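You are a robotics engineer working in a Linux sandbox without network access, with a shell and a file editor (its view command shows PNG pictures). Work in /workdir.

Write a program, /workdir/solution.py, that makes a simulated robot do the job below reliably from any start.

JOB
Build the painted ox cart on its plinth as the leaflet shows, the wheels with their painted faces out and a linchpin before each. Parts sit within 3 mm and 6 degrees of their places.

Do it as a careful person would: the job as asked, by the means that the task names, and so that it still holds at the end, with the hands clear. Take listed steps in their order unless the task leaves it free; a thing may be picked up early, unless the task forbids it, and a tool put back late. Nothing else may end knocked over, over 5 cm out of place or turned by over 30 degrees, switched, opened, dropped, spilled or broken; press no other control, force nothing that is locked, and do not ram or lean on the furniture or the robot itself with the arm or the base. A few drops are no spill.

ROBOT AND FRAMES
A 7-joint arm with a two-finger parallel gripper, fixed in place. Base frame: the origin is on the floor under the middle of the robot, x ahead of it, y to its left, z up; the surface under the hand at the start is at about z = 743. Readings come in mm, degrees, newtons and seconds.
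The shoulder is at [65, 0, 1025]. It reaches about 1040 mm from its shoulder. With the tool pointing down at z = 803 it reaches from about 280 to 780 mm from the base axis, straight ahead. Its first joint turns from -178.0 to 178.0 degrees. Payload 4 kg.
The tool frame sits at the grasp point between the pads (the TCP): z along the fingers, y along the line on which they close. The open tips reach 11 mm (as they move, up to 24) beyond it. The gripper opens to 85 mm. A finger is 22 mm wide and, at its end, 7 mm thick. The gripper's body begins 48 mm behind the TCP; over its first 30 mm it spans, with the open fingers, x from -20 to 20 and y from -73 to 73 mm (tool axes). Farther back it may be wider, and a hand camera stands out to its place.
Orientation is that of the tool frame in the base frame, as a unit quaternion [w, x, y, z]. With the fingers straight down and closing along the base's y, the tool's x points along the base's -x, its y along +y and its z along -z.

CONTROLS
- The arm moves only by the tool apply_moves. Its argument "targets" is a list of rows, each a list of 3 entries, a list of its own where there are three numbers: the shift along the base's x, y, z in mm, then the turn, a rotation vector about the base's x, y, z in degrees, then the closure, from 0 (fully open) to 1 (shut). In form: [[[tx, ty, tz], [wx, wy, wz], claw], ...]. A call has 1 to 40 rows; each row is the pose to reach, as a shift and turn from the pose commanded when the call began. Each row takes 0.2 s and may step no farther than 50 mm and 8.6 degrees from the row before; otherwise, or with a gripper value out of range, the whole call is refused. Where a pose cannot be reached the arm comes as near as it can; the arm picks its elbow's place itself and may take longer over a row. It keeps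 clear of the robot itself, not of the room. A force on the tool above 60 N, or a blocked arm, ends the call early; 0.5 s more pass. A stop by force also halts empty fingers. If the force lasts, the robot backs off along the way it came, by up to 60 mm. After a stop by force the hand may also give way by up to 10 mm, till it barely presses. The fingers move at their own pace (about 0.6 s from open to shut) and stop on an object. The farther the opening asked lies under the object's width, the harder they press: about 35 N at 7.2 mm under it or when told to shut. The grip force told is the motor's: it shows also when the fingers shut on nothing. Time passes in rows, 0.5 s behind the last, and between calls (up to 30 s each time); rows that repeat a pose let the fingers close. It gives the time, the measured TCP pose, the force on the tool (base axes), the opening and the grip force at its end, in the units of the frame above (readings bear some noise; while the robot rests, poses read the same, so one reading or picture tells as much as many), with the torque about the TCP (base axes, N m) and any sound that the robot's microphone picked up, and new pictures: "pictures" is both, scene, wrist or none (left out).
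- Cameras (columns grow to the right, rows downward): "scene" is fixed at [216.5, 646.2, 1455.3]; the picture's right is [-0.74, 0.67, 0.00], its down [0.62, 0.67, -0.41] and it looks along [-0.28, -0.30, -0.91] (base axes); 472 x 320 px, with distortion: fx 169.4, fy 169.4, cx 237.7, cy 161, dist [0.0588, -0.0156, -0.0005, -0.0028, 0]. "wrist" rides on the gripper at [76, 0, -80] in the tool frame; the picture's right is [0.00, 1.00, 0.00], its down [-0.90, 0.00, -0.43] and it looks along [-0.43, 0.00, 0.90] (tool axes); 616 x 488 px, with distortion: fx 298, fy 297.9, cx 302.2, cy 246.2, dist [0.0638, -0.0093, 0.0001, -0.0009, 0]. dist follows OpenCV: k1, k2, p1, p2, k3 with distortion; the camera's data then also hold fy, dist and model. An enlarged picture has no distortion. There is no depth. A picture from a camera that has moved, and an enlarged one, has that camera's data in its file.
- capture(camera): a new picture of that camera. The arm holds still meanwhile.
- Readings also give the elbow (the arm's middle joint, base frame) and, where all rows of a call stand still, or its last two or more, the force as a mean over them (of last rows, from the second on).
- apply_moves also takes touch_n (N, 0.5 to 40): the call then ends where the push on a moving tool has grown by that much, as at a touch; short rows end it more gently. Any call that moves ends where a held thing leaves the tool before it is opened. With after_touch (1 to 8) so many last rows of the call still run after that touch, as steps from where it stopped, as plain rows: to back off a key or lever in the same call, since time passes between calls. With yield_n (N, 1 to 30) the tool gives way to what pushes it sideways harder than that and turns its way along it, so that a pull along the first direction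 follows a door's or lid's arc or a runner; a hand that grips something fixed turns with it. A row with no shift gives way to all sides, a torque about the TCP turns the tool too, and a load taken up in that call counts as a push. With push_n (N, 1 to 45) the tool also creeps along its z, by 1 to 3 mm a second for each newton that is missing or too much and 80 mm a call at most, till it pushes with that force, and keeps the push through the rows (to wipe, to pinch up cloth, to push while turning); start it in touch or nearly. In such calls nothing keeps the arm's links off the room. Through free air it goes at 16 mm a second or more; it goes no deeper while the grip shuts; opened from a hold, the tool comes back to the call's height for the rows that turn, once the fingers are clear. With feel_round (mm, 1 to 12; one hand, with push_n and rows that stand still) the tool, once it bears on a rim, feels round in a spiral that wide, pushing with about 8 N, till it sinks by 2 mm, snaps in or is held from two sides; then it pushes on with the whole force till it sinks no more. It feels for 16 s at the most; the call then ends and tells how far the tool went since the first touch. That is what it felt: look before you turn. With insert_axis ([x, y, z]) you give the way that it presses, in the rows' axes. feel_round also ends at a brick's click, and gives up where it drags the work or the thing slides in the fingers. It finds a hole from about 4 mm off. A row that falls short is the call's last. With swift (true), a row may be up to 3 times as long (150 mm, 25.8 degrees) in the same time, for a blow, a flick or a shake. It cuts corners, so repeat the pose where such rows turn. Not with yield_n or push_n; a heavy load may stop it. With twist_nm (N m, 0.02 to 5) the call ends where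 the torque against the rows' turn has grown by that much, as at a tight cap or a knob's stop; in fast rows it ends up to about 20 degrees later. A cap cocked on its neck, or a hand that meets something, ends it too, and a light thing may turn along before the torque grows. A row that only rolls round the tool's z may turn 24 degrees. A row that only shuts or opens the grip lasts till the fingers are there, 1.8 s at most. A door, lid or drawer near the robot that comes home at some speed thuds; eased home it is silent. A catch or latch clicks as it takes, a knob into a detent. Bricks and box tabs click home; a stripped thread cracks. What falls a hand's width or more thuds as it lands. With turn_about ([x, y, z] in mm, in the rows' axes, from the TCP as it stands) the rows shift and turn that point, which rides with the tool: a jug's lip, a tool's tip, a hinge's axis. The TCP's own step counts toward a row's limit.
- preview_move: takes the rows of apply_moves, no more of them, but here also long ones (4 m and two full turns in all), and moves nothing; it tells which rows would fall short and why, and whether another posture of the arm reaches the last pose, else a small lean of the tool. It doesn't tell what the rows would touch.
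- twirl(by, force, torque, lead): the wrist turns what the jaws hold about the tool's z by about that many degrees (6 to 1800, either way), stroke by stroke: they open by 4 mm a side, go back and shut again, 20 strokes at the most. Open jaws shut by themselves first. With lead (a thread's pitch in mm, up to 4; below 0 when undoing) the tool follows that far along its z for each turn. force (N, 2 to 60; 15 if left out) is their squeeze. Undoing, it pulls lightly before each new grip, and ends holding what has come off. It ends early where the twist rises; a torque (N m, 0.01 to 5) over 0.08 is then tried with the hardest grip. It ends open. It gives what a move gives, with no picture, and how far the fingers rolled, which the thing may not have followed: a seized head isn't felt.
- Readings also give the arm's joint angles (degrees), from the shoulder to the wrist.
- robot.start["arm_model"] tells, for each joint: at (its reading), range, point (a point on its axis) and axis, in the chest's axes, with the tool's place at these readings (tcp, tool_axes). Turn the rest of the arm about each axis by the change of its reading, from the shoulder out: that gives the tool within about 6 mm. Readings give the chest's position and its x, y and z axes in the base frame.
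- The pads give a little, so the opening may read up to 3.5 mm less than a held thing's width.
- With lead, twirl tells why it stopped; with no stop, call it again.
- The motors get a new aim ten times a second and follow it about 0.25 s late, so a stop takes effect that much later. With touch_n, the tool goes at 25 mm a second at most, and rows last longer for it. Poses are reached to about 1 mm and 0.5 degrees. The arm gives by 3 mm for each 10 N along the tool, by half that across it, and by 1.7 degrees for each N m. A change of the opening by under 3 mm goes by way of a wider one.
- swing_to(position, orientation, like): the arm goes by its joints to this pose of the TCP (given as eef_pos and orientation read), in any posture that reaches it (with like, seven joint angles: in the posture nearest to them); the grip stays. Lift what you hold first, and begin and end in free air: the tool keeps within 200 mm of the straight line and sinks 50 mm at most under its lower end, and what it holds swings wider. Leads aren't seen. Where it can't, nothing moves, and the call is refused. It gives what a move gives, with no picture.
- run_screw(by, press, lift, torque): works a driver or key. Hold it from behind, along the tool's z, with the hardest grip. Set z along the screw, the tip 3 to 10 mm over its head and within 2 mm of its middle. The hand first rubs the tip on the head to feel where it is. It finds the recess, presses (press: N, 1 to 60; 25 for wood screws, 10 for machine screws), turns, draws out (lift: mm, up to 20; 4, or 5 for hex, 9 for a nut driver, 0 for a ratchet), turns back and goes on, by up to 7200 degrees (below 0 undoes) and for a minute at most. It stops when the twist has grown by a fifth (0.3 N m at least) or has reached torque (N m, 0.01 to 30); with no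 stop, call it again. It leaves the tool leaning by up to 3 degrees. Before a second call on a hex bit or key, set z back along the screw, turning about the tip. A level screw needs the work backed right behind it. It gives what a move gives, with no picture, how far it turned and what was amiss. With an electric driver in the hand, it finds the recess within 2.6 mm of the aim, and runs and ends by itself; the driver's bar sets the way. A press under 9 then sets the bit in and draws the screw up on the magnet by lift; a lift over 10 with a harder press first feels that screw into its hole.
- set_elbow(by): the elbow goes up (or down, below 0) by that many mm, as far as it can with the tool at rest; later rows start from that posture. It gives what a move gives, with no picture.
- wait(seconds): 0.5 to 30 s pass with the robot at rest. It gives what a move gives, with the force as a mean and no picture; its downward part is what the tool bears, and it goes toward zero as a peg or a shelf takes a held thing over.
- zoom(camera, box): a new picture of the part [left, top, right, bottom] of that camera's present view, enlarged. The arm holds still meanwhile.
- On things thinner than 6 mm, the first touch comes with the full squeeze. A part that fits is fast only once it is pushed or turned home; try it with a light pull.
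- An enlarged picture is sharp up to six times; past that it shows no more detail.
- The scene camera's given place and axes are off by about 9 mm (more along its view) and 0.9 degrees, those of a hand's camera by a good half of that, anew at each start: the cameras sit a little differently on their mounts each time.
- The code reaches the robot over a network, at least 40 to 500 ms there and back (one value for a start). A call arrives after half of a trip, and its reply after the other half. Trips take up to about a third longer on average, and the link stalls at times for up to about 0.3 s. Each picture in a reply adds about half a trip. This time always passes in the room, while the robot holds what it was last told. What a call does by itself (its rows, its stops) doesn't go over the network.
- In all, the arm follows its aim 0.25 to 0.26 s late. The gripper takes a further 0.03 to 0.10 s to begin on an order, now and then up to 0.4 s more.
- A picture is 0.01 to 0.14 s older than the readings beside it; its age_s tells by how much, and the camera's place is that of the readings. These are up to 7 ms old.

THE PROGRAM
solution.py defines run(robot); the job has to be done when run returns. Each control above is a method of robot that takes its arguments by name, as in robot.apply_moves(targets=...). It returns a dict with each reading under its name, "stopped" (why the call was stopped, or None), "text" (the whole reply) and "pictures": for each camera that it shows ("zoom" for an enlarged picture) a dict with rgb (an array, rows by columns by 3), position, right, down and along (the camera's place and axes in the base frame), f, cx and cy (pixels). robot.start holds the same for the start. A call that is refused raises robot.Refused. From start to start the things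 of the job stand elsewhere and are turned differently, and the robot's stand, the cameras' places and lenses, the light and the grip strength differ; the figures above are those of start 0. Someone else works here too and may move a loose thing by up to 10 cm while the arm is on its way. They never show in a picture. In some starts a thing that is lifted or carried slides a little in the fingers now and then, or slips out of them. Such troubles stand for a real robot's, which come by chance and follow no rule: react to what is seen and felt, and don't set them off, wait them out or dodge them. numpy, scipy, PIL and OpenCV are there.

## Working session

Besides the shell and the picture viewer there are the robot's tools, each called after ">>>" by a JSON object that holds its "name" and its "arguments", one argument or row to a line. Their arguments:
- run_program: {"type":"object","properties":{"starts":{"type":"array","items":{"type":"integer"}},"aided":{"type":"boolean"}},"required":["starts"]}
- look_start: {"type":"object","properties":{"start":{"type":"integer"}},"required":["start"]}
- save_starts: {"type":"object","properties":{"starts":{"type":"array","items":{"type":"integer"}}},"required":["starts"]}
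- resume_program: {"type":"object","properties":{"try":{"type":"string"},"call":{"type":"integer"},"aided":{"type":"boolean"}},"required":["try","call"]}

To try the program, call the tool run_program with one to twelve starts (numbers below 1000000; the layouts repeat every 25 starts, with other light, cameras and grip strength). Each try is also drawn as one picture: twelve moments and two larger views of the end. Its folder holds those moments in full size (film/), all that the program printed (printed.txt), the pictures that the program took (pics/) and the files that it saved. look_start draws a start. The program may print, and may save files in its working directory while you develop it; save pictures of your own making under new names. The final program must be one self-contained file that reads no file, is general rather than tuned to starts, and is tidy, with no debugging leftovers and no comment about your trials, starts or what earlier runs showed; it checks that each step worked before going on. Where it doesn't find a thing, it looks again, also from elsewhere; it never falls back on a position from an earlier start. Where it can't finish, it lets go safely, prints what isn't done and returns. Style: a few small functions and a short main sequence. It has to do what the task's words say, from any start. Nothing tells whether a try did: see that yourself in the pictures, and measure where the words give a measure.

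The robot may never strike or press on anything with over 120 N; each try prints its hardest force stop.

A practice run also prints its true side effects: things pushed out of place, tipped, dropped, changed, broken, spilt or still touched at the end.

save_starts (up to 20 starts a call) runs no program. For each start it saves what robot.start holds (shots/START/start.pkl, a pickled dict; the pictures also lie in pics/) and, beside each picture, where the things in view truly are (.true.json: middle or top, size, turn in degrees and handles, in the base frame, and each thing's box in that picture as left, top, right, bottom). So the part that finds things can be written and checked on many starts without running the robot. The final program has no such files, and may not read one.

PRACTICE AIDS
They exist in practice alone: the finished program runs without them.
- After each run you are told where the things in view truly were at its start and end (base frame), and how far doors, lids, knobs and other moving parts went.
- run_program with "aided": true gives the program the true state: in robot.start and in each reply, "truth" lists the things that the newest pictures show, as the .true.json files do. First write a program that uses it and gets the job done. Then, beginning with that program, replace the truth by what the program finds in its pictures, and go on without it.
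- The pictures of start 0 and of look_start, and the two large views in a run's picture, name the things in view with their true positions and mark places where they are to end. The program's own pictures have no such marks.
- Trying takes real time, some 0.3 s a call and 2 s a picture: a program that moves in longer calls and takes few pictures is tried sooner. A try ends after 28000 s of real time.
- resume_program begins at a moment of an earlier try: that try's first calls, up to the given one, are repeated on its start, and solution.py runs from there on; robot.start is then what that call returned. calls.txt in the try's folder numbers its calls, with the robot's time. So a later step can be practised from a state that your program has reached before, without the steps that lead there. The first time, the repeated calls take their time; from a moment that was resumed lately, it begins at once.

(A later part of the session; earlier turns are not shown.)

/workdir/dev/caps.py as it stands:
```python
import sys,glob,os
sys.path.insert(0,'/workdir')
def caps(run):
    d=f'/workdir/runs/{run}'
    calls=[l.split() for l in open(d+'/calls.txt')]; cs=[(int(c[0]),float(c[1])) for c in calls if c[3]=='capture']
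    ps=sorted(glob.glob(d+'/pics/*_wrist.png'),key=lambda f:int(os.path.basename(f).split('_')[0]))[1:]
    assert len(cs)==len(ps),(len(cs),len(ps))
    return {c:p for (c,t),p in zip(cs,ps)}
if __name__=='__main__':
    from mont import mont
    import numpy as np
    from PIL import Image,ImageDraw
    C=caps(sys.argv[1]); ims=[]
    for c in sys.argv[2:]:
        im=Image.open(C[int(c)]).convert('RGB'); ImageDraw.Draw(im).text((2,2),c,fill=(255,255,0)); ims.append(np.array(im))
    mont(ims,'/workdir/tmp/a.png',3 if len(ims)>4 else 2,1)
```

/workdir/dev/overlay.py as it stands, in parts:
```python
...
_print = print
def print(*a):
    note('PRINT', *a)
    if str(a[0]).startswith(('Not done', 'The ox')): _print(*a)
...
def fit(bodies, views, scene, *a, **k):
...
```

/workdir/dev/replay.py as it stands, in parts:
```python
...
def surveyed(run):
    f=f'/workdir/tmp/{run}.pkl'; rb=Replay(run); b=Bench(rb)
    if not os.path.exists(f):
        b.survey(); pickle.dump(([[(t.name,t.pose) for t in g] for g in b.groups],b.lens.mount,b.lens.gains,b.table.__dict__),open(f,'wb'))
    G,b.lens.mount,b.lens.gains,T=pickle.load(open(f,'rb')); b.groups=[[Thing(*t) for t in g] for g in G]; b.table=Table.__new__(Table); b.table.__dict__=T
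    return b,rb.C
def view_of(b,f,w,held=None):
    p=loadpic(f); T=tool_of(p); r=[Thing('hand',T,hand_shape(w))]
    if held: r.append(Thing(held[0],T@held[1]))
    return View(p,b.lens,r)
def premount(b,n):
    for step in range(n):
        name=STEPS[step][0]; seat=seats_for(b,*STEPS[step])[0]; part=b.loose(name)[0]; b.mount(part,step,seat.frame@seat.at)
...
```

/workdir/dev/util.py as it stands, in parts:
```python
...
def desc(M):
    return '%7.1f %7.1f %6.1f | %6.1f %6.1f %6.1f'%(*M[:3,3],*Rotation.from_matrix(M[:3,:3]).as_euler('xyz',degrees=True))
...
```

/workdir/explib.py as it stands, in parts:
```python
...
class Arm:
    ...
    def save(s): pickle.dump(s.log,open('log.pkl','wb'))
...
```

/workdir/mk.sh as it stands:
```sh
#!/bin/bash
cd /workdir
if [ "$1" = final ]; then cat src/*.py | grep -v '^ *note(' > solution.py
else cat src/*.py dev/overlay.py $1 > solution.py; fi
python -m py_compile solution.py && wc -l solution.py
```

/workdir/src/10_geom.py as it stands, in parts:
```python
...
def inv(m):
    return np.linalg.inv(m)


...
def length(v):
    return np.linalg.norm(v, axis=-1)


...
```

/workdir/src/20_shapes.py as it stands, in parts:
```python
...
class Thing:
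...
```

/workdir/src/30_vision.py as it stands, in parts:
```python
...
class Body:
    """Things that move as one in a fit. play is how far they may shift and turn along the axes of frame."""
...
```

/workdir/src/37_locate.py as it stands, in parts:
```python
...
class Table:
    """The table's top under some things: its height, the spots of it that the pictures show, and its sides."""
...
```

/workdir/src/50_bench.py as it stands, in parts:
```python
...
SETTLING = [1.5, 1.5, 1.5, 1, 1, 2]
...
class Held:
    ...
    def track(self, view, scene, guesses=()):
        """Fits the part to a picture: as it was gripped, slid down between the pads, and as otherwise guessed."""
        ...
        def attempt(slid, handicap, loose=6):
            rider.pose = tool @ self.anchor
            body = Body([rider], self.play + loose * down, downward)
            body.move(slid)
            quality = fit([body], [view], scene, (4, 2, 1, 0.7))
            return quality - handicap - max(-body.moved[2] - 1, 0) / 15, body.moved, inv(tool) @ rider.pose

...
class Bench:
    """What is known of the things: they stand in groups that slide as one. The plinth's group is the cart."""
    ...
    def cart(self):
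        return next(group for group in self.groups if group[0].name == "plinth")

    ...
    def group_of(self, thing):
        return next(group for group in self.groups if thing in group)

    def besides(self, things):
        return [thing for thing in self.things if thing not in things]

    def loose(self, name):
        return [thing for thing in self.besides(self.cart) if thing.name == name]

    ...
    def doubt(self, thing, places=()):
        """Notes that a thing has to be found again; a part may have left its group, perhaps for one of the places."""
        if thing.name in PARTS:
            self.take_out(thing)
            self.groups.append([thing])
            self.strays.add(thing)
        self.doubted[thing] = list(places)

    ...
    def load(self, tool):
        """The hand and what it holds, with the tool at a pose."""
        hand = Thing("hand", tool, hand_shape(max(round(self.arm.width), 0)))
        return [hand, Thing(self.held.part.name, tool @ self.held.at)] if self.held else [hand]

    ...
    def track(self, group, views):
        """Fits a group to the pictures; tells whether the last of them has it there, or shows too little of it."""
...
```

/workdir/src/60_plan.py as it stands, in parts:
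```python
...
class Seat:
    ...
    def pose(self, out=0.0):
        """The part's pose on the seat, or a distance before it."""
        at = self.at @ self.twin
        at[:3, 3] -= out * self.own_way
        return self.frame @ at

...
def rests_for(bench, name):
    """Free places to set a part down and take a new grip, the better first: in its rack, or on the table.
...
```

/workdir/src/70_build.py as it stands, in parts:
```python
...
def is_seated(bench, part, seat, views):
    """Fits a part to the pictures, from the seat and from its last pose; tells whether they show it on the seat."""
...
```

```bash
cd /workdir/dev; export OMP_NUM_THREADS=1; cat > s223.py <<'E'
from replay import *
b,C=surveyed('030_start223'); premount(b,11)
rack=next(t for t in b.things if t.name=='board rack')
part=min(b.loose('long board'),key=lambda t:length(t.middle-rack.middle)); b.doubt(part)
V=[view_of(b,C[c],w) for c,w in ((639,77),(646,85),(650,85))]
print(b.track(b.group_of(rack),V[:]))
best=None
for seat in rests_for(b,'long board'):
    if seat.host is rack and abs(seat.pose()[2,0])>.9:
        part.pose=seat.pose(); ok=is_seated(b,part,seat,V); q=fit([Body([Thing(part.name,part.pose)],SETTLING)],V,b.besides([part]),(1,))
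        print(ok,round(q,2),desc(inv(seat.pose())@part.pose))
        if best is None or q>best[0]: best=(q,part.pose)
part.pose=best[1]
pickle.dump(([[(t.name,t.pose) for t in g] for g in b.groups],b.lens.mount,b.lens.gains,b.table.__dict__),open('/workdir/tmp/s223.pkl','wb'))
E
timeout 200 python s223.py; cd ..; cat > tmp/r223.py <<'E'


def _resumed(robot):
    G, mount, gains, T = pickle.load(open('/workdir/tmp/s223.pkl', 'rb'))
    b = Bench(robot); b.groups = [[Thing(*t) for t in g] for g in G]; b.lens.mount, b.lens.gains = mount, gains
    b.table = Table.__new__(Table); b.table.__dict__ = T; _S['calls'] = 650
    b.arm.closure = 0.0 if b.arm.width > 83 else float(1 - b.arm.width / 85)
    for step, part in enumerate(b.cart[1:]): b.mounted[part] = step
    b.strays.add(b.groups[-1][0]); b.doubt(b.cart[0]); n = 0
    while len(b.mounted) < 12 and _S['calls'] < 650 + 330 and n < 20:
        attempt(b, advance); n += 1
    _print('mounted', len(b.mounted), 'calls', _S['calls'])
_run = _resumed
E
./mk.sh tmp/r223.py
```

```text
True
False 0.23    -1.4     0.6    0.1 |   -0.2    0.1   -0.0
True 0.69    -1.4    -0.3    3.0 |   -0.3   -0.2    0.5
2171 solution.py
```

>>> {"name": "resume_program", "arguments": {
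  "try": "030_start223",
  "call": 650
}}

```text
start 223: the program ran to its end; ended at 1605 s after 94 calls; force stops 0; side effects: none; picture: runs/032_start223/film.png
truly, at the start (base frame, mm): cart plinth middle [454.0, -128.0, 805.0], turned -87.0 degrees; cart axle middle [527.0, -382.0, 760.0], turned -12.0 degrees; cart pole middle [512.0, -278.0, 750.0], turned -93.0 degrees; cart bed middle [542.0, -521.0, 768.0], turned -129.0 degrees; cart wheel middle [342.0, 47.0, 804.0], turned 109.0 degrees; cart wheel middle [344.0, -409.0, 804.0], turned 83.0 degrees; linchpin middle [676.0, -45.0, 749.0], turned 143.0 degrees; linchpin middle [370.0, 310.0, 749.0], turned -177.0 degrees; grooved stake middle [322.0, 230.0, 796.0], turned -87.0 degrees; grooved stake middle [370.0, 233.0, 796.0], turned -87.0 degrees; grooved stake middle [324.0, 182.0, 796.0], turned -87.0 degrees; grooved stake middle [372.0, 185.0, 796.0], turned -87.0 degrees; long cart board middle [541.0, 160.0, 778.0], turned -80.0 degrees; short cart board middle [454.0, 146.0, 778.0], turned -80.0 degrees; long cart board middle [584.0, 168.0, 778.0], turned -80.0 degrees; short cart board middle [497.0, 153.0, 778.0], turned -80.0 degrees
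truly, at the end (base frame, mm): cart plinth middle [384.0, -137.0, 805.0], turned -87.0 degrees; cart axle middle [462.0, -133.0, 827.0], turned 94.0 degrees; cart pole middle [380.0, -137.0, 837.0], turned -86.0 degrees; cart bed middle [462.0, -132.0, 869.0], turned -86.0 degrees; cart wheel middle [466.0, -200.0, 819.0], turned 5.0 degrees; cart wheel middle [457.0, -65.0, 819.0], turned 6.0 degrees; linchpin middle [467.0, -216.0, 827.0], turned -180.0 degrees; grooved stake middle [390.0, -92.0, 887.0], turned -86.0 degrees; grooved stake middle [396.0, -182.0, 887.0], turned -85.0 degrees; grooved stake middle [528.0, -83.0, 887.0], turned -86.0 degrees; grooved stake middle [534.0, -173.0, 887.0], turned -86.0 degrees; long cart board middle [465.0, -177.0, 890.0], turned -176.0 degrees; short cart board middle [454.0, 146.0, 778.0], turned -81.0 degrees; long cart board middle [586.0, 168.0, 778.0], turned -81.0 degrees; short cart board middle [497.0, 153.0, 778.0], turned -81.0 degrees; ox yoke middle [686.0, 200.0, 755.0], turned -119.0 degrees
mounted 12 calls 744
```

```bash
cd /workdir; grep -n "confirm\|plan \|PRINT\|gap\|rock\|level\|feel_round" runs/032_start223/log.txt | grep -v TEXT | cut -c1-170; ls -la --time-style=full-iso runs/032_start223/ runs/031_start209 | cut -c30-; ./mk.sh final; md5sum solution.py; diff old/final_030.py solution.py; awk 'length>120' solution.py | wc -l; uptime
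```

```text
1:1382.9 c650 PRINT Looking for the plinth.
8:1392.4 c655 plan long board 6.52 [536.1 190.3 824.3 | -179.2 49.8 100.5] lean 49.77 5 21 [0.0 0.0 0.0 | -0.0 0.0 0.0] 0
53:1441.5 c679 gap 21.39 21.39 [-1.9 0.2 21.4 | 0.1 0.5 -0.2] [-0.44 -0.15  0.29  0.08 -3.59 -0.71] True
68:1458.0 c689 confirm 0.32 [-1.0 0.4 19.4 | -1.2 0.8 -1.1] long board
70:1458.0 c689 rock 0.24 0.67
71:1458.0 c689 PRINT Looking for the long board.
98:1507.8 c713 plan long board 45.01 [464.5 -175.7 934.4 | -179.9 2.9 -177.3] lean 2.90 5 21 [0.0 0.0 0.0 | -0.0 0.0 -0.0] 22
137:1590.4 c734 gap 0.38 0.38 [-0.1 -0.2 0.4 | -0.0 -0.2 0.4] [ 0.08 -0.52 -0.23 -0.16  0.4  -0.87] True
152:1605.0 c744 confirm 0.64 [0.2 1.1 -0.3 | 0.8 -0.1 -0.1] long board
154:1605.0 c744 rock -0.04 0.74


 4096 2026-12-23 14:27:11.558402687 +0000 .
 4096 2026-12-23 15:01:12.818311016 +0000 ..
14312 1970-01-01 00:00:00.000000000 +0000 calls.txt
 4096 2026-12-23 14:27:11.542402687 +0000 film
65160 1970-01-01 00:00:00.000000000 +0000 film.png
25561 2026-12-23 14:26:19.062405044 +0000 log.txt
 4096 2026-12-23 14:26:17.131823195 +0000 pics
   20 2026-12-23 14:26:19.062405044 +0000 printed.txt
75990 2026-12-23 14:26:19.070405044 +0000 rec.pkl
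11833 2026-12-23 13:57:35.800931283 +0000 solution.py



 4096 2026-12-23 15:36:25.238216149 +0000 .
 4096 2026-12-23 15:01:12.818311016 +0000 ..
16826 1970-01-01 00:00:00.000000000 +0000 calls.txt
 4096 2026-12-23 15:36:25.230216150 +0000 film
25636 1970-01-01 00:00:00.000000000 +0000 film.png
14718 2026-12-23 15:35:18.682219138 +0000 log.txt
 4096 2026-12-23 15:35:16.228464216 +0000 pics
   21 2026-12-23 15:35:18.682219138 +0000 printed.txt
38361 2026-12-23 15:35:18.686241928 +0000 rec.pkl
10687 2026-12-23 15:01:12.826005336 +0000 solution.py
2057 solution.py
4d562e98f62e57ed316ecfd1f80ad750  solution.py
929a930
> ROCKING = [1, 0.5, 0, 3, 0, 0.7]
947c948
<         self.targets, self.places, self.setbacks = targets, [grip.part.pose], 0
---
>         self.targets, self.places, self.setbacks, self.missed = targets, [grip.part.pose], 0, set()
979c980
<         self.table, self.groups = None, []
---
>         self.table, self.groups, self.rocked = None, [], False
1058c1059,1063
<         """The pose above this one where nothing of the load is under a height, moved into reach if need be."""
---
>         """The pose above this one where nothing of the load is under a height, moved into reach if need be.
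> 
>         A part that would not go home may hang lower than it seems to.
>         """
>         height += 30 if self.held and self.held.setbacks > 1 else 0
1243a1249,1255
>     def shows_rocked(self, views):
>         """Tells whether the pictures show the cart rocked backward on its plinth."""
>         plinth, *parts = (Thing(thing.name, thing.pose) for thing in self.cart)
>         body = Body(parts, ROCKING, plinth.pose @ pose(0, 10, 66.8))
>         fit([body], views, [plinth, *parts, *self.besides(self.cart)], (4, 2, 1))
>         return body.moved[3] < -1.2
> 
1267a1280,1284
>         """Breaks off to look for a thing; while a part is held, which may hide it, only once."""
>         if self.held:
>             if thing in self.held.missed:
>                 return
>             self.held.missed.add(thing)
1792c1809,1812
<     """Feeds the held part home. Where it catches, the hand looks, then feels for the way in or lines it up again."""
---
>     """Feeds the held part home. Where it catches, the hand looks, then feels for the way in or lines it up again.
> 
>     A board that catches on the cart turns between the pads, which does not show from its edge: it gets few tries.
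>     """
1793a1814
>     few_tries = isinstance(seat, BedSeat) and "board" in held.part.name
1802c1823
<     for _ in range(7):
---
>     for _ in range(2 if few_tries else 7):
1818a1840,1841
>     held.setbacks += few_tries
>     bench.rocked |= isinstance(seat, BedSeat)
1841a1865
>     bench.rocked |= isinstance(seat, BedSeat) and bench.shows_rocked(views)
1865,1866c1889,1890
<     bench.travel(raised(tool, bench.table.height + 40 - lowest(bench.load(tool))))
<     arm.probe(raised(arm.aim, -65), step=2, force=3)
---
>     bench.travel(raised(tool, bench.table.height + 60 - lowest(bench.load(tool))))
>     arm.probe(raised(arm.aim, -85), step=2, force=3)
1909a1934,1948
> def level_cart(bench):
>     """Brings a cart that may be rocked backward down again, with the shut fingers on its pole."""
>     arm, plinth, bench.rocked = bench.arm, bench.cart[0], False
>     arm.grip(0)
>     for y, yaw in itertools.product((-160, -125), (90, 270, 0, 180)):
>         press = finger_tips(pose(0, y, 100.8), yaw, 0)
>         tools = [raised(plinth.pose @ press, by) for by in (8, 40, 90)]
>         if all(map(arm.reaches, tools)) and bench.is_clear(tools, 5):
>             bench.travel(bench.overhead(plinth.pose @ press, bench.ceiling))
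>             bench.watch(plinth, [])
>             arm.go(*bench.way_up(plinth.pose @ press, highest(bench.cart) + 10)[::-1])
>             arm.probe(raised(plinth.pose @ press, -5), force=6)
>             return let_go(bench, 0, [0, 0, 5], highest(bench.cart))
> 
> 
1937a1977,1978
>         if bench.rocked:
>             level_cart(bench)
1982c2023
<     while undone(bench) and idle < 24:
---
>     while undone(bench) and idle < 36:
0
 15:36:48 up 21:22,  0 users,  load average: 0.04, 0.10, 0.05
```

>>> {"name": "run_program", "arguments": {
  "starts": [224,225,226,227,228,229,230,231,232,233]
}}

```text
start 224: the program ran to its end; ended at 1600 s after 665 calls; force stops 0; side effects: none; picture: runs/033_start224/film.png
truly, at the start (base frame, mm): cart plinth middle [506.0, 360.0, 805.0], turned 137.0 degrees; cart axle middle [731.0, 216.0, 760.0], turned -131.0 degrees; cart pole middle [595.0, 227.0, 750.0], turned -38.0 degrees; cart bed middle [738.0, -3.0, 768.0], turned 163.0 degrees; cart wheel middle [317.0, 448.0, 804.0], turned 120.0 degrees; cart wheel middle [611.0, 79.0, 804.0], turned 146.0 degrees; linchpin middle [228.0, 351.0, 749.0], turned 136.0 degrees; linchpin middle [315.0, 275.0, 749.0], turned -10.0 degrees; grooved stake middle [131.0, 566.0, 796.0], turned -58.0 degrees; grooved stake middle [172.0, 592.0, 796.0], turned -58.0 degrees; grooved stake middle [156.0, 525.0, 796.0], turned -58.0 degrees; grooved stake middle [197.0, 551.0, 796.0], turned -58.0 degrees; long cart board middle [331.0, 680.0, 778.0], turned -62.0 degrees; short cart board middle [253.0, 639.0, 778.0], turned -62.0 degrees; long cart board middle [370.0, 701.0, 778.0], turned -62.0 degrees; short cart board middle [292.0, 660.0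, 778.0], turned -62.0 degrees
truly, at the end (base frame, mm): cart plinth middle [506.0, 360.0, 805.0], turned 137.0 degrees; cart axle middle [453.0, 303.0, 827.0], turned -43.0 degrees; cart pole middle [510.0, 364.0, 837.0], turned 137.0 degrees; cart bed middle [453.0, 303.0, 869.0], turned 138.0 degrees; cart wheel middle [404.0, 349.0, 819.0], turned 47.0 degrees; cart wheel middle [502.0, 257.0, 819.0], turned 47.0 degrees; linchpin middle [515.0, 246.0, 827.0], turned -138.0 degrees; grooved stake middle [374.0, 282.0, 887.0], turned 138.0 degrees; grooved stake middle [440.0, 222.0, 887.0], turned 137.0 degrees; grooved stake middle [467.0, 385.0, 887.0], turned 138.0 degrees; grooved stake middle [533.0, 324.0, 887.0], turned 138.0 degrees; long cart board middle [487.0, 273.0, 890.0], turned 48.0 degrees; short cart board middle [500.0, 354.0, 890.0], turned -42.0 degrees; long cart board middle [421.0, 334.0, 890.0], turned 48.0 degrees; short cart board middle [408.0, 252.0, 890.0], turned 138.0 degrees; ox yoke middle [596.0, 457.0, 850.0], turned 137.0 degrees
Setback: the bed is not where it was.
Looking for the bed.
Looking for the stake.
The ox cart is built.

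start 225: the program ran to its end; ended at 1580 s after 611 calls; force stops 0; side effects: none; picture: runs/033_start225/film.png
truly, at the start (base frame, mm): cart plinth middle [322.0, 379.0, 805.0], turned -44.0 degrees; cart axle middle [580.0, 370.0, 760.0], turned -129.0 degrees; cart pole middle [415.0, 294.0, 750.0], turned -42.0 degrees; cart bed middle [599.0, 81.0, 768.0], turned 64.0 degrees; cart wheel middle [163.0, 495.0, 804.0], turned 130.0 degrees; cart wheel middle [414.0, 140.0, 804.0], turned 156.0 degrees; linchpin middle [181.0, 406.0, 749.0], turned -133.0 degrees; linchpin middle [251.0, 523.0, 749.0], turned 61.0 degrees; grooved stake middle [-38.0, 535.0, 796.0], turned -29.0 degrees; grooved stake middle [-15.0, 577.0, 796.0], turned -29.0 degrees; grooved stake middle [4.0, 512.0, 796.0], turned -29.0 degrees; grooved stake middle [27.0, 554.0, 796.0], turned -29.0 degrees; long cart board middle [125.0, 715.0, 778.0], turned -32.0 degrees; short cart board middle [78.0, 641.0, 778.0], turned -32.0 degrees; long cart board middle [148.0, 753.0, 778.0], turned -32.0 degrees; short cart board middle [101.0, 678.0, 778.0], turned -32.0 degrees
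truly, at the end (base frame, mm): cart plinth middle [322.0, 379.0, 805.0], turned -44.0 degrees; cart axle middle [375.0, 435.0, 827.0], turned -43.0 degrees; cart pole middle [318.0, 376.0, 837.0], turned -43.0 degrees; cart bed middle [375.0, 435.0, 869.0], turned 137.0 degrees; cart wheel middle [425.0, 389.0, 819.0], turned 49.0 degrees; cart wheel middle [326.0, 481.0, 819.0], turned -134.0 degrees; linchpin middle [313.0, 493.0, 827.0], turned 44.0 degrees; linchpin middle [437.0, 378.0, 827.0], turned -142.0 degrees; grooved stake middle [361.0, 354.0, 887.0], turned -44.0 degrees; grooved stake middle [295.0, 415.0, 887.0], turned -43.0 degrees; grooved stake middle [455.0, 455.0, 887.0], turned -43.0 degrees; grooved stake middle [389.0, 516.0, 887.0], turned -43.0 degrees; long cart board middle [342.0, 466.0, 890.0], turned -133.0 degrees; short cart board middle [422.0, 486.0, 890.0], turned -43.0 degrees; long cart board middle [409.0, 405.0, 890.0], turned -133.0 degrees; short cart board middle [328.0, 385.0, 890.0], turned 138.0 degrees
The ox cart is built.

start 226: the program ran to its end; ended at 1314 s after 565 calls; force stops 0; side effects: none; picture: runs/033_start226/film.png
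truly, at the start (base frame, mm): cart plinth middle [430.0, 288.0, 805.0], turned -45.0 degrees; cart axle middle [650.0, 248.0, 760.0], turned 43.0 degrees; cart pole middle [589.0, 256.0, 750.0], turned -48.0 degrees; cart bed middle [796.0, 61.0, 768.0], turned 26.0 degrees; cart wheel middle [276.0, 351.0, 804.0], turned 149.0 degrees; cart wheel middle [573.0, 52.0, 804.0], turned 169.0 degrees; linchpin middle [39.0, 556.0, 749.0], turned 99.0 degrees; linchpin middle [221.0, 263.0, 749.0], turned 134.0 degrees; grooved stake middle [76.0, 453.0, 796.0], turned -35.0 degrees; grooved stake middle [104.0, 492.0, 796.0], turned -35.0 degrees; grooved stake middle [116.0, 425.0, 796.0], turned -35.0 degrees; grooved stake middle [143.0, 465.0, 796.0], turned -35.0 degrees; long cart board middle [327.0, 640.0, 778.0], turned -15.0 degrees; short cart board middle [304.0, 555.0, 778.0], turned -15.0 degrees; long cart board middle [338.0, 683.0, 778.0], turned -15.0 degrees; short cart board middle [315.0, 598.0, 778.0], turned -15.0 degrees
truly, at the end (base frame, mm): cart plinth middle [430.0, 288.0, 805.0], turned -45.0 degrees; cart axle middle [485.0, 343.0, 827.0], turned -46.0 degrees; cart pole middle [426.0, 284.0, 837.0], turned -45.0 degrees; cart bed middle [485.0, 342.0, 869.0], turned -46.0 degrees; cart wheel middle [437.0, 391.0, 819.0], turned 43.0 degrees; cart wheel middle [532.0, 294.0, 819.0], turned 43.0 degrees; linchpin middle [426.0, 402.0, 827.0], turned 48.0 degrees; linchpin middle [544.0, 283.0, 827.0], turned -138.0 degrees; grooved stake middle [404.0, 326.0, 887.0], turned -46.0 degrees; grooved stake middle [467.0, 262.0, 887.0], turned -46.0 degrees; grooved stake middle [502.0, 423.0, 887.0], turned -45.0 degrees; grooved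 stake middle [565.0, 358.0, 887.0], turned -46.0 degrees; long cart board middle [516.0, 309.0, 890.0], turned 44.0 degrees; short cart board middle [534.0, 390.0, 890.0], turned -46.0 degrees; long cart board middle [453.0, 374.0, 890.0], turned -136.0 degrees; short cart board middle [435.0, 294.0, 890.0], turned 134.0 degrees
The ox cart is built.

start 227: the program ran to its end; ended at 2396 s after 909 calls; force stops 0; side effects: none; picture: runs/033_start227/film.png
truly, at the start (base frame, mm): cart plinth middle [455.0, -60.0, 805.0], turned -88.0 degrees; cart axle middle [490.0, -370.0, 760.0], turned -95.0 degrees; cart pole middle [522.0, -226.0, 750.0], turned -94.0 degrees; cart bed middle [601.0, -421.0, 768.0], turned -170.0 degrees; cart wheel middle [339.0, 110.0, 804.0], turned 78.0 degrees; cart wheel middle [380.0, -336.0, 804.0], turned 107.0 degrees; linchpin middle [442.0, 60.0, 749.0], turned -81.0 degrees; grooved stake middle [347.0, 312.0, 796.0], turned -71.0 degrees; grooved stake middle [393.0, 328.0, 796.0], turned -71.0 degrees; grooved stake middle [363.0, 267.0, 796.0], turned -71.0 degrees; grooved stake middle [409.0, 282.0, 796.0], turned -71.0 degrees; long cart board middle [599.0, 283.0, 778.0], turned -91.0 degrees; short cart board middle [511.0, 286.0, 778.0], turned -91.0 degrees; long cart board middle [643.0, 282.0, 778.0], turned -91.0 degrees; short cart board middle [555.0, 284.0, 778.0], turned -91.0 degrees; ox yoke middle [616.0, 69.0, 755.0], turned -177.0 degrees
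truly, at the end (base frame, mm): cart plinth middle [455.0, -60.0, 805.0], turned -88.0 degrees; cart axle middle [533.0, -57.0, 827.0], turned 92.0 degrees; cart pole middle [450.0, -60.0, 837.0], turned -88.0 degrees; cart bed middle [533.0, -57.0, 869.0], turned 92.0 degrees; cart wheel middle [531.0, 10.0, 819.0], turned -177.0 degrees; cart wheel middle [535.0, -124.0, 819.0], turned 1.0 degrees; linchpin middle [536.0, -142.0, 827.0], turned -151.0 degrees; grooved stake middle [462.0, -14.0, 887.0], turned -88.0 degrees; grooved stake middle [465.0, -104.0, 887.0], turned -88.0 degrees; grooved stake middle [600.0, -10.0, 887.0], turned -88.0 degrees; grooved stake middle [603.0, -100.0, 887.0], turned -88.0 degrees; long cart board middle [533.0, -102.0, 890.0], turned 2.0 degrees; short cart board middle [601.0, -55.0, 890.0], turned -88.0 degrees; long cart board middle [531.0, -12.0, 890.0], turned 2.0 degrees; short cart board middle [463.0, -59.0, 890.0], turned 92.0 degrees; ox yoke middle [323.0, -66.0, 850.0], turned 92.0 degrees
Looking for the linchpin.
Looking for the long board.
Setback: the yoke does not go home.
Looking for the plinth.
Setback: the yoke does not go home.
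Looking for the plinth.
Looking for the yoke.
The ox cart is built.

start 228: the program ran to its end; ended at 3004 s after 1205 calls; force stops 0; side effects: none; picture: runs/033_start228/film.png
truly, at the start (base frame, mm): cart plinth middle [495.0, 404.0, 805.0], turned -42.0 degrees; cart axle middle [699.0, 311.0, 760.0], turned -110.0 degrees; cart pole middle [569.0, 295.0, 750.0], turned -45.0 degrees; cart bed middle [768.0, 99.0, 768.0], turned 155.0 degrees; cart wheel middle [280.0, 477.0, 804.0], turned 151.0 degrees; cart wheel middle [575.0, 156.0, 804.0], turned 136.0 degrees; linchpin middle [25.0, 559.0, 749.0], turned -9.0 degrees; linchpin middle [397.0, 540.0, 749.0], turned -157.0 degrees; grooved stake middle [113.0, 580.0, 796.0], turned -40.0 degrees; grooved stake middle [144.0, 616.0, 796.0], turned -40.0 degrees; grooved stake middle [150.0, 549.0, 796.0], turned -40.0 degrees; grooved stake middle [181.0, 585.0, 796.0], turned -40.0 degrees; long cart board middle [290.0, 710.0, 778.0], turned -47.0 degrees; short cart board middle [225.0, 650.0, 778.0], turned -47.0 degrees; long cart board middle [322.0, 740.0, 778.0], turned -47.0 degrees; short cart board middle [257.0, 680.0, 778.0], turned -47.0 degrees
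truly, at the end (base frame, mm): cart plinth middle [491.0, 404.0, 805.0], turned -42.0 degrees; cart axle middle [542.0, 462.0, 827.0], turned 138.0 degrees; cart pole middle [488.0, 401.0, 837.0], turned -42.0 degrees; cart bed middle [542.0, 462.0, 869.0], turned 138.0 degrees; cart wheel middle [493.0, 507.0, 819.0], turned -132.0 degrees; cart wheel middle [592.0, 417.0, 819.0], turned 48.0 degrees; linchpin middle [604.0, 405.0, 827.0], turned -147.0 degrees; linchpin middle [480.0, 517.0, 827.0], turned -57.0 degrees; grooved stake middle [462.0, 441.0, 887.0], turned -42.0 degrees; grooved stake middle [529.0, 380.0, 887.0], turned -42.0 degrees; grooved stake middle [555.0, 543.0, 887.0], turned 48.0 degrees; grooved stake middle [621.0, 482.0, 887.0], turned 48.0 degrees; long cart board middle [574.0, 431.0, 890.0], turned -132.0 degrees; short cart board middle [588.0, 512.0, 890.0], turned -42.0 degrees; long cart board middle [508.0, 491.0, 890.0], turned -132.0 degrees; short cart board middle [496.0, 411.0, 890.0], turned 138.0 degrees
Setback: the axle is not where it was.
Looking for the axle.
Setback: a part slipped out of the fingers.
Looking for the linchpin.
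Setback: a part slipped out of the fingers.
Looking for the linchpin.
Looking for the linchpin.
Looking for the linchpin.
Looking for the linchpin.
Looking for the linchpin.
Looking for the linchpin.
Looking for the linchpin.
Looking for the linchpin.
Looking for the linchpin.
Setback: a part slipped out of the fingers.
Looking for the stake.
Setback: a part slipped out of the fingers.
Looking for the stake.
The ox cart is built.

start 229: the program ran to its end; ended at 1334 s after 605 calls; force stops 0; side effects: none; picture: runs/033_start229/film.png
truly, at the start (base frame, mm): cart plinth middle [394.0, 394.0, 805.0], turned -45.0 degrees; cart axle middle [628.0, 273.0, 760.0], turned 55.0 degrees; cart pole middle [514.0, 320.0, 750.0], turned -36.0 degrees; cart bed middle [661.0, 136.0, 768.0], turned 148.0 degrees; cart wheel middle [182.0, 444.0, 804.0], turned 131.0 degrees; cart wheel middle [481.0, 159.0, 804.0], turned 132.0 degrees; linchpin middle [339.0, 547.0, 749.0], turned -25.0 degrees; linchpin middle [214.0, 378.0, 749.0], turned -160.0 degrees; grooved stake middle [15.0, 588.0, 796.0], turned -36.0 degrees; grooved stake middle [44.0, 627.0, 796.0], turned -36.0 degrees; grooved stake middle [54.0, 560.0, 796.0], turned -36.0 degrees; grooved stake middle [82.0, 599.0, 796.0], turned -36.0 degrees; long cart board middle [275.0, 710.0, 778.0], turned -15.0 degrees; short cart board middle [253.0, 625.0, 778.0], turned -15.0 degrees; long cart board middle [286.0, 752.0, 778.0], turned -15.0 degrees; short cart board middle [264.0, 667.0, 778.0], turned -15.0 degrees
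truly, at the end (base frame, mm): cart plinth middle [394.0, 394.0, 805.0], turned -45.0 degrees; cart axle middle [449.0, 449.0, 827.0], turned 136.0 degrees; cart pole middle [391.0, 390.0, 837.0], turned -45.0 degrees; cart bed middle [449.0, 449.0, 869.0], turned 136.0 degrees; cart wheel middle [497.0, 402.0, 819.0], turned 47.0 degrees; cart wheel middle [401.0, 496.0, 819.0], turned -135.0 degrees; linchpin middle [510.0, 390.0, 827.0], turned -163.0 degrees; linchpin middle [390.0, 507.0, 827.0], turned 42.0 degrees; grooved stake middle [433.0, 368.0, 887.0], turned -45.0 degrees; grooved stake middle [369.0, 431.0, 887.0], turned -44.0 degrees; grooved stake middle [530.0, 467.0, 887.0], turned -44.0 degrees; grooved stake middle [465.0, 530.0, 887.0], turned -45.0 degrees; long cart board middle [417.0, 480.0, 890.0], turned 46.0 degrees; short cart board middle [497.0, 498.0, 890.0], turned -44.0 degrees; long cart board middle [482.0, 418.0, 890.0], turned -134.0 degrees; short cart board middle [401.0, 400.0, 890.0], turned 136.0 degrees
The ox cart is built.

start 230: the program ran to its end; ended at 1848 s after 826 calls; force stops 0; side effects: none; picture: runs/033_start230/film.png
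truly, at the start (base frame, mm): cart plinth middle [546.0, 332.0, 805.0], turned 136.0 degrees; cart axle middle [719.0, 187.0, 760.0], turned 30.0 degrees; cart pole middle [584.0, 186.0, 750.0], turned -47.0 degrees; cart bed middle [787.0, -13.0, 768.0], turned -109.0 degrees; cart wheel middle [299.0, 314.0, 804.0], turned 126.0 degrees; cart wheel middle [576.0, 46.0, 804.0], turned 110.0 degrees; linchpin middle [209.0, 403.0, 749.0], turned -19.0 degrees; linchpin middle [466.0, 492.0, 749.0], turned -123.0 degrees; grooved stake middle [151.0, 563.0, 796.0], turned -43.0 degrees; grooved stake middle [183.0, 599.0, 796.0], turned -43.0 degrees; grooved stake middle [186.0, 531.0, 796.0], turned -43.0 degrees; grooved stake middle [219.0, 566.0, 796.0], turned -43.0 degrees; long cart board middle [368.0, 659.0, 778.0], turned -56.0 degrees; short cart board middle [295.0, 609.0, 778.0], turned -56.0 degrees; long cart board middle [404.0, 684.0, 778.0], turned -56.0 degrees; short cart board middle [331.0, 634.0, 778.0], turned -56.0 degrees
truly, at the end (base frame, mm): cart plinth middle [533.0, 321.0, 805.0], turned 136.0 degrees; cart axle middle [479.0, 266.0, 827.0], turned 136.0 degrees; cart pole middle [536.0, 325.0, 837.0], turned 136.0 degrees; cart bed middle [479.0, 266.0, 869.0], turned 136.0 degrees; cart wheel middle [431.0, 312.0, 819.0], turned 45.0 degrees; cart wheel middle [527.0, 219.0, 819.0], turned -134.0 degrees; linchpin middle [539.0, 208.0, 827.0], turned -129.0 degrees; linchpin middle [420.0, 324.0, 827.0], turned 31.0 degrees; grooved stake middle [398.0, 248.0, 887.0], turned 136.0 degrees; grooved stake middle [462.0, 185.0, 887.0], turned 136.0 degrees; grooved stake middle [495.0, 347.0, 887.0], turned 135.0 degrees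; grooved stake middle [559.0, 284.0, 887.0], turned 136.0 degrees; long cart board middle [511.0, 235.0, 890.0], turned 46.0 degrees; short cart board middle [527.0, 314.0, 890.0], turned -44.0 degrees; long cart board middle [447.0, 298.0, 890.0], turned -134.0 degrees; short cart board middle [430.0, 216.0, 890.0], turned 136.0 degrees
Setback: a part slipped out of the fingers.
Looking for the bed.
Setback: the bed is not where it was.
Looking for the bed.
Setback: a part slipped out of the fingers.
Looking for the wheel.
Setback: a part slipped out of the fingers.
Looking for the stake.
The ox cart is built.

start 231: the program ran to its end; ended at 1555 s after 631 calls; force stops 0; side effects: none; picture: runs/033_start231/film.png
truly, at the start (base frame, mm): cart plinth middle [441.0, -75.0, 805.0], turned -91.0 degrees; cart axle middle [395.0, -372.0, 760.0], turned 179.0 degrees; cart pole middle [519.0, -212.0, 750.0], turned -97.0 degrees; cart bed middle [493.0, -536.0, 768.0], turned -90.0 degrees; cart wheel middle [350.0, 78.0, 804.0], turned 90.0 degrees; cart wheel middle [388.0, -303.0, 804.0], turned 89.0 degrees; linchpin middle [392.0, 141.0, 749.0], turned -35.0 degrees; linchpin middle [703.0, 131.0, 749.0], turned 47.0 degrees; grooved stake middle [324.0, 303.0, 796.0], turned -81.0 degrees; grooved stake middle [372.0, 311.0, 796.0], turned -81.0 degrees; grooved stake middle [332.0, 256.0, 796.0], turned -81.0 degrees; grooved stake middle [379.0, 263.0, 796.0], turned -81.0 degrees; long cart board middle [548.0, 181.0, 778.0], turned -83.0 degrees; short cart board middle [460.0, 171.0, 778.0], turned -83.0 degrees; long cart board middle [591.0, 186.0, 778.0], turned -83.0 degrees; short cart board middle [504.0,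 176.0, 778.0], turned -83.0 degrees
truly, at the end (base frame, mm): cart plinth middle [441.0, -75.0, 805.0], turned -91.0 degrees; cart axle middle [518.0, -76.0, 827.0], turned 89.0 degrees; cart pole middle [436.0, -74.0, 837.0], turned -91.0 degrees; cart bed middle [518.0, -76.0, 869.0], turned 89.0 degrees; cart wheel middle [517.0, -144.0, 819.0], turned 180.0 degrees; linchpin middle [517.0, -160.0, 827.0], turned -176.0 degrees; grooved stake middle [450.0, -30.0, 887.0], turned -91.0 degrees; grooved stake middle [449.0, -120.0, 887.0], turned -91.0 degrees; grooved stake middle [588.0, -32.0, 887.0], turned -91.0 degrees; grooved stake middle [586.0, -122.0, 887.0], turned -91.0 degrees; long cart board middle [517.0, -122.0, 890.0], turned -1.0 degrees; short cart board middle [587.0, -78.0, 890.0], turned -91.0 degrees; long cart board middle [518.0, -31.0, 890.0], turned -1.0 degrees; short cart board middle [449.0, -76.0, 890.0], turned 89.0 degrees; ox yoke middle [308.0, -71.0, 850.0], turned 89.0 degrees; wheel rest middle [350.0, 75.0, 755.0], turned -90.0 degrees
Setback: the linchpin is not where it was.
Looking for the linchpin.
The ox cart is built.

start 232: the program ran to its end; ended at 1875 s after 812 calls; force stops 0; side effects: none; picture: runs/033_start232/film.png
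truly, at the start (base frame, mm): cart plinth middle [453.0, 227.0, 805.0], turned -43.0 degrees; cart axle middle [649.0, 53.0, 760.0], turned 123.0 degrees; cart pole middle [562.0, 155.0, 750.0], turned -44.0 degrees; cart bed middle [814.0, 69.0, 768.0], turned -126.0 degrees; cart wheel middle [267.0, 291.0, 804.0], turned 142.0 degrees; cart wheel middle [556.0, -2.0, 804.0], turned 145.0 degrees; linchpin middle [180.0, 307.0, 749.0], turned 58.0 degrees; linchpin middle [346.0, 378.0, 749.0], turned 3.0 degrees; grooved stake middle [80.0, 424.0, 796.0], turned -36.0 degrees; grooved stake middle [108.0, 463.0, 796.0], turned -36.0 degrees; grooved stake middle [118.0, 396.0, 796.0], turned -36.0 degrees; grooved stake middle [147.0, 435.0, 796.0], turned -36.0 degrees; long cart board middle [319.0, 574.0, 778.0], turned -55.0 degrees; short cart board middle [247.0, 523.0, 778.0], turned -55.0 degrees; long cart board middle [355.0, 600.0, 778.0], turned -55.0 degrees; short cart board middle [283.0, 549.0, 778.0], turned -55.0 degrees
truly, at the end (base frame, mm): cart plinth middle [453.0, 227.0, 805.0], turned -43.0 degrees; cart axle middle [506.0, 283.0, 827.0], turned -42.0 degrees; cart pole middle [449.0, 223.0, 837.0], turned -43.0 degrees; cart bed middle [505.0, 283.0, 869.0], turned 138.0 degrees; cart wheel middle [456.0, 329.0, 819.0], turned 46.0 degrees; cart wheel middle [555.0, 238.0, 819.0], turned 46.0 degrees; linchpin middle [568.0, 227.0, 827.0], turned -150.0 degrees; linchpin middle [444.0, 340.0, 827.0], turned -176.0 degrees; grooved stake middle [426.0, 262.0, 887.0], turned -42.0 degrees; grooved stake middle [492.0, 202.0, 887.0], turned -43.0 degrees; grooved stake middle [519.0, 365.0, 887.0], turned -43.0 degrees; grooved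 stake middle [586.0, 304.0, 887.0], turned -42.0 degrees; long cart board middle [539.0, 253.0, 890.0], turned 47.0 degrees; short cart board middle [552.0, 334.0, 890.0], turned -42.0 degrees; long cart board middle [472.0, 314.0, 890.0], turned 48.0 degrees; short cart board middle [459.0, 232.0, 890.0], turned 138.0 degrees
Setback: a part slipped out of the fingers.
Looking for the axle.
Setback: a part slipped out of the fingers.
Looking for the bed.
Setback: a part slipped out of the fingers.
Looking for the wheel.
Setback: a part slipped out of the fingers.
Looking for the linchpin.
Setback: a part slipped out of the fingers.
Looking for the short board.
The ox cart is built.

start 233: the program ran to its end; ended at 1526 s after 707 calls; force stops 0; side effects: none; picture: runs/033_start233/film.png
truly, at the start (base frame, mm): cart plinth middle [530.0, 362.0, 805.0], turned -43.0 degrees; cart axle middle [695.0, 262.0, 760.0], turned 25.0 degrees; cart pole middle [598.0, 262.0, 750.0], turned -44.0 degrees; cart bed middle [775.0, 147.0, 768.0], turned 130.0 degrees; cart wheel middle [283.0, 410.0, 804.0], turned 125.0 degrees; cart wheel middle [601.0, 88.0, 804.0], turned 151.0 degrees; linchpin middle [427.0, 499.0, 749.0], turned -112.0 degrees; linchpin middle [196.0, 734.0, 749.0], turned -67.0 degrees; grooved stake middle [125.0, 509.0, 796.0], turned -36.0 degrees; grooved stake middle [153.0, 548.0, 796.0], turned -36.0 degrees; grooved stake middle [164.0, 481.0, 796.0], turned -36.0 degrees; grooved stake middle [192.0, 520.0, 796.0], turned -36.0 degrees; long cart board middle [351.0, 634.0, 778.0], turned -33.0 degrees; short cart board middle [302.0, 561.0, 778.0], turned -33.0 degrees; long cart board middle [375.0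, 671.0, 778.0], turned -33.0 degrees; short cart board middle [326.0, 597.0, 778.0], turned -33.0 degrees
truly, at the end (base frame, mm): cart plinth middle [556.0, 434.0, 805.0], turned -43.0 degrees; cart axle middle [609.0, 490.0, 827.0], turned -43.0 degrees; cart pole middle [553.0, 431.0, 837.0], turned -44.0 degrees; cart bed middle [609.0, 490.0, 869.0], turned 137.0 degrees; cart wheel middle [560.0, 536.0, 819.0], turned 46.0 degrees; cart wheel middle [658.0, 444.0, 819.0], turned 47.0 degrees; linchpin middle [548.0, 547.0, 827.0], turned 32.0 degrees; linchpin middle [671.0, 433.0, 827.0], turned -147.0 degrees; grooved stake middle [529.0, 471.0, 887.0], turned -43.0 degrees; grooved stake middle [594.0, 409.0, 887.0], turned -43.0 degrees; grooved stake middle [624.0, 571.0, 887.0], turned 47.0 degrees; grooved stake middle [689.0, 510.0, 887.0], turned 47.0 degrees; long cart board middle [641.0, 459.0, 890.0], turned -133.0 degrees; short cart board middle [656.0, 540.0, 890.0], turned 137.0 degrees; long cart board middle [576.0, 520.0, 890.0], turned -133.0 degrees; short cart board middle [562.0, 440.0, 890.0], turned 137.0 degrees
Setback: the plinth is not where it was.
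Looking for the plinth.
Looking for the linchpin.
The ox cart is built.
```

```bash
cd /workdir; md5sum solution.py runs/033_start224/solution.py; cp solution.py old/final_033.py; ls runs/033_start224/film; python - <<'E'
from PIL import Image, ImageDraw
import glob
print(Image.open('runs/033_start224/film.png').size)
ims=[]
for s in range(224,234):
    im=Image.open(f'runs/033_start{s}/film.png').convert('RGB'); w,h=im.size
    im=im.crop((0,int(h*.58),w,h)); im=im.resize((980,int(im.height*980/im.width))); ImageDraw.Draw(im).text((4,20),str(s),fill=(255,255,0)); ims.append(im)
H=ims[0].height; M=Image.new('RGB',(1960,H*5))
for i,im in enumerate(ims): M.paste(im,(i%2*980,i//2*H))
M.save('tmp/ends033.png')
E
```

```text
4d562e98f62e57ed316ecfd1f80ad750  solution.py
4d562e98f62e57ed316ecfd1f80ad750  runs/033_start224/solution.py
00_0s.png
01_49s.png
02_114s.png
03_187s.png
04_265s.png
05_375s.png
06_529s.png
07_731s.png
08_961s.png
09_1187s.png
10_1390s.png
11_1600s.png
(1280, 1000)
```

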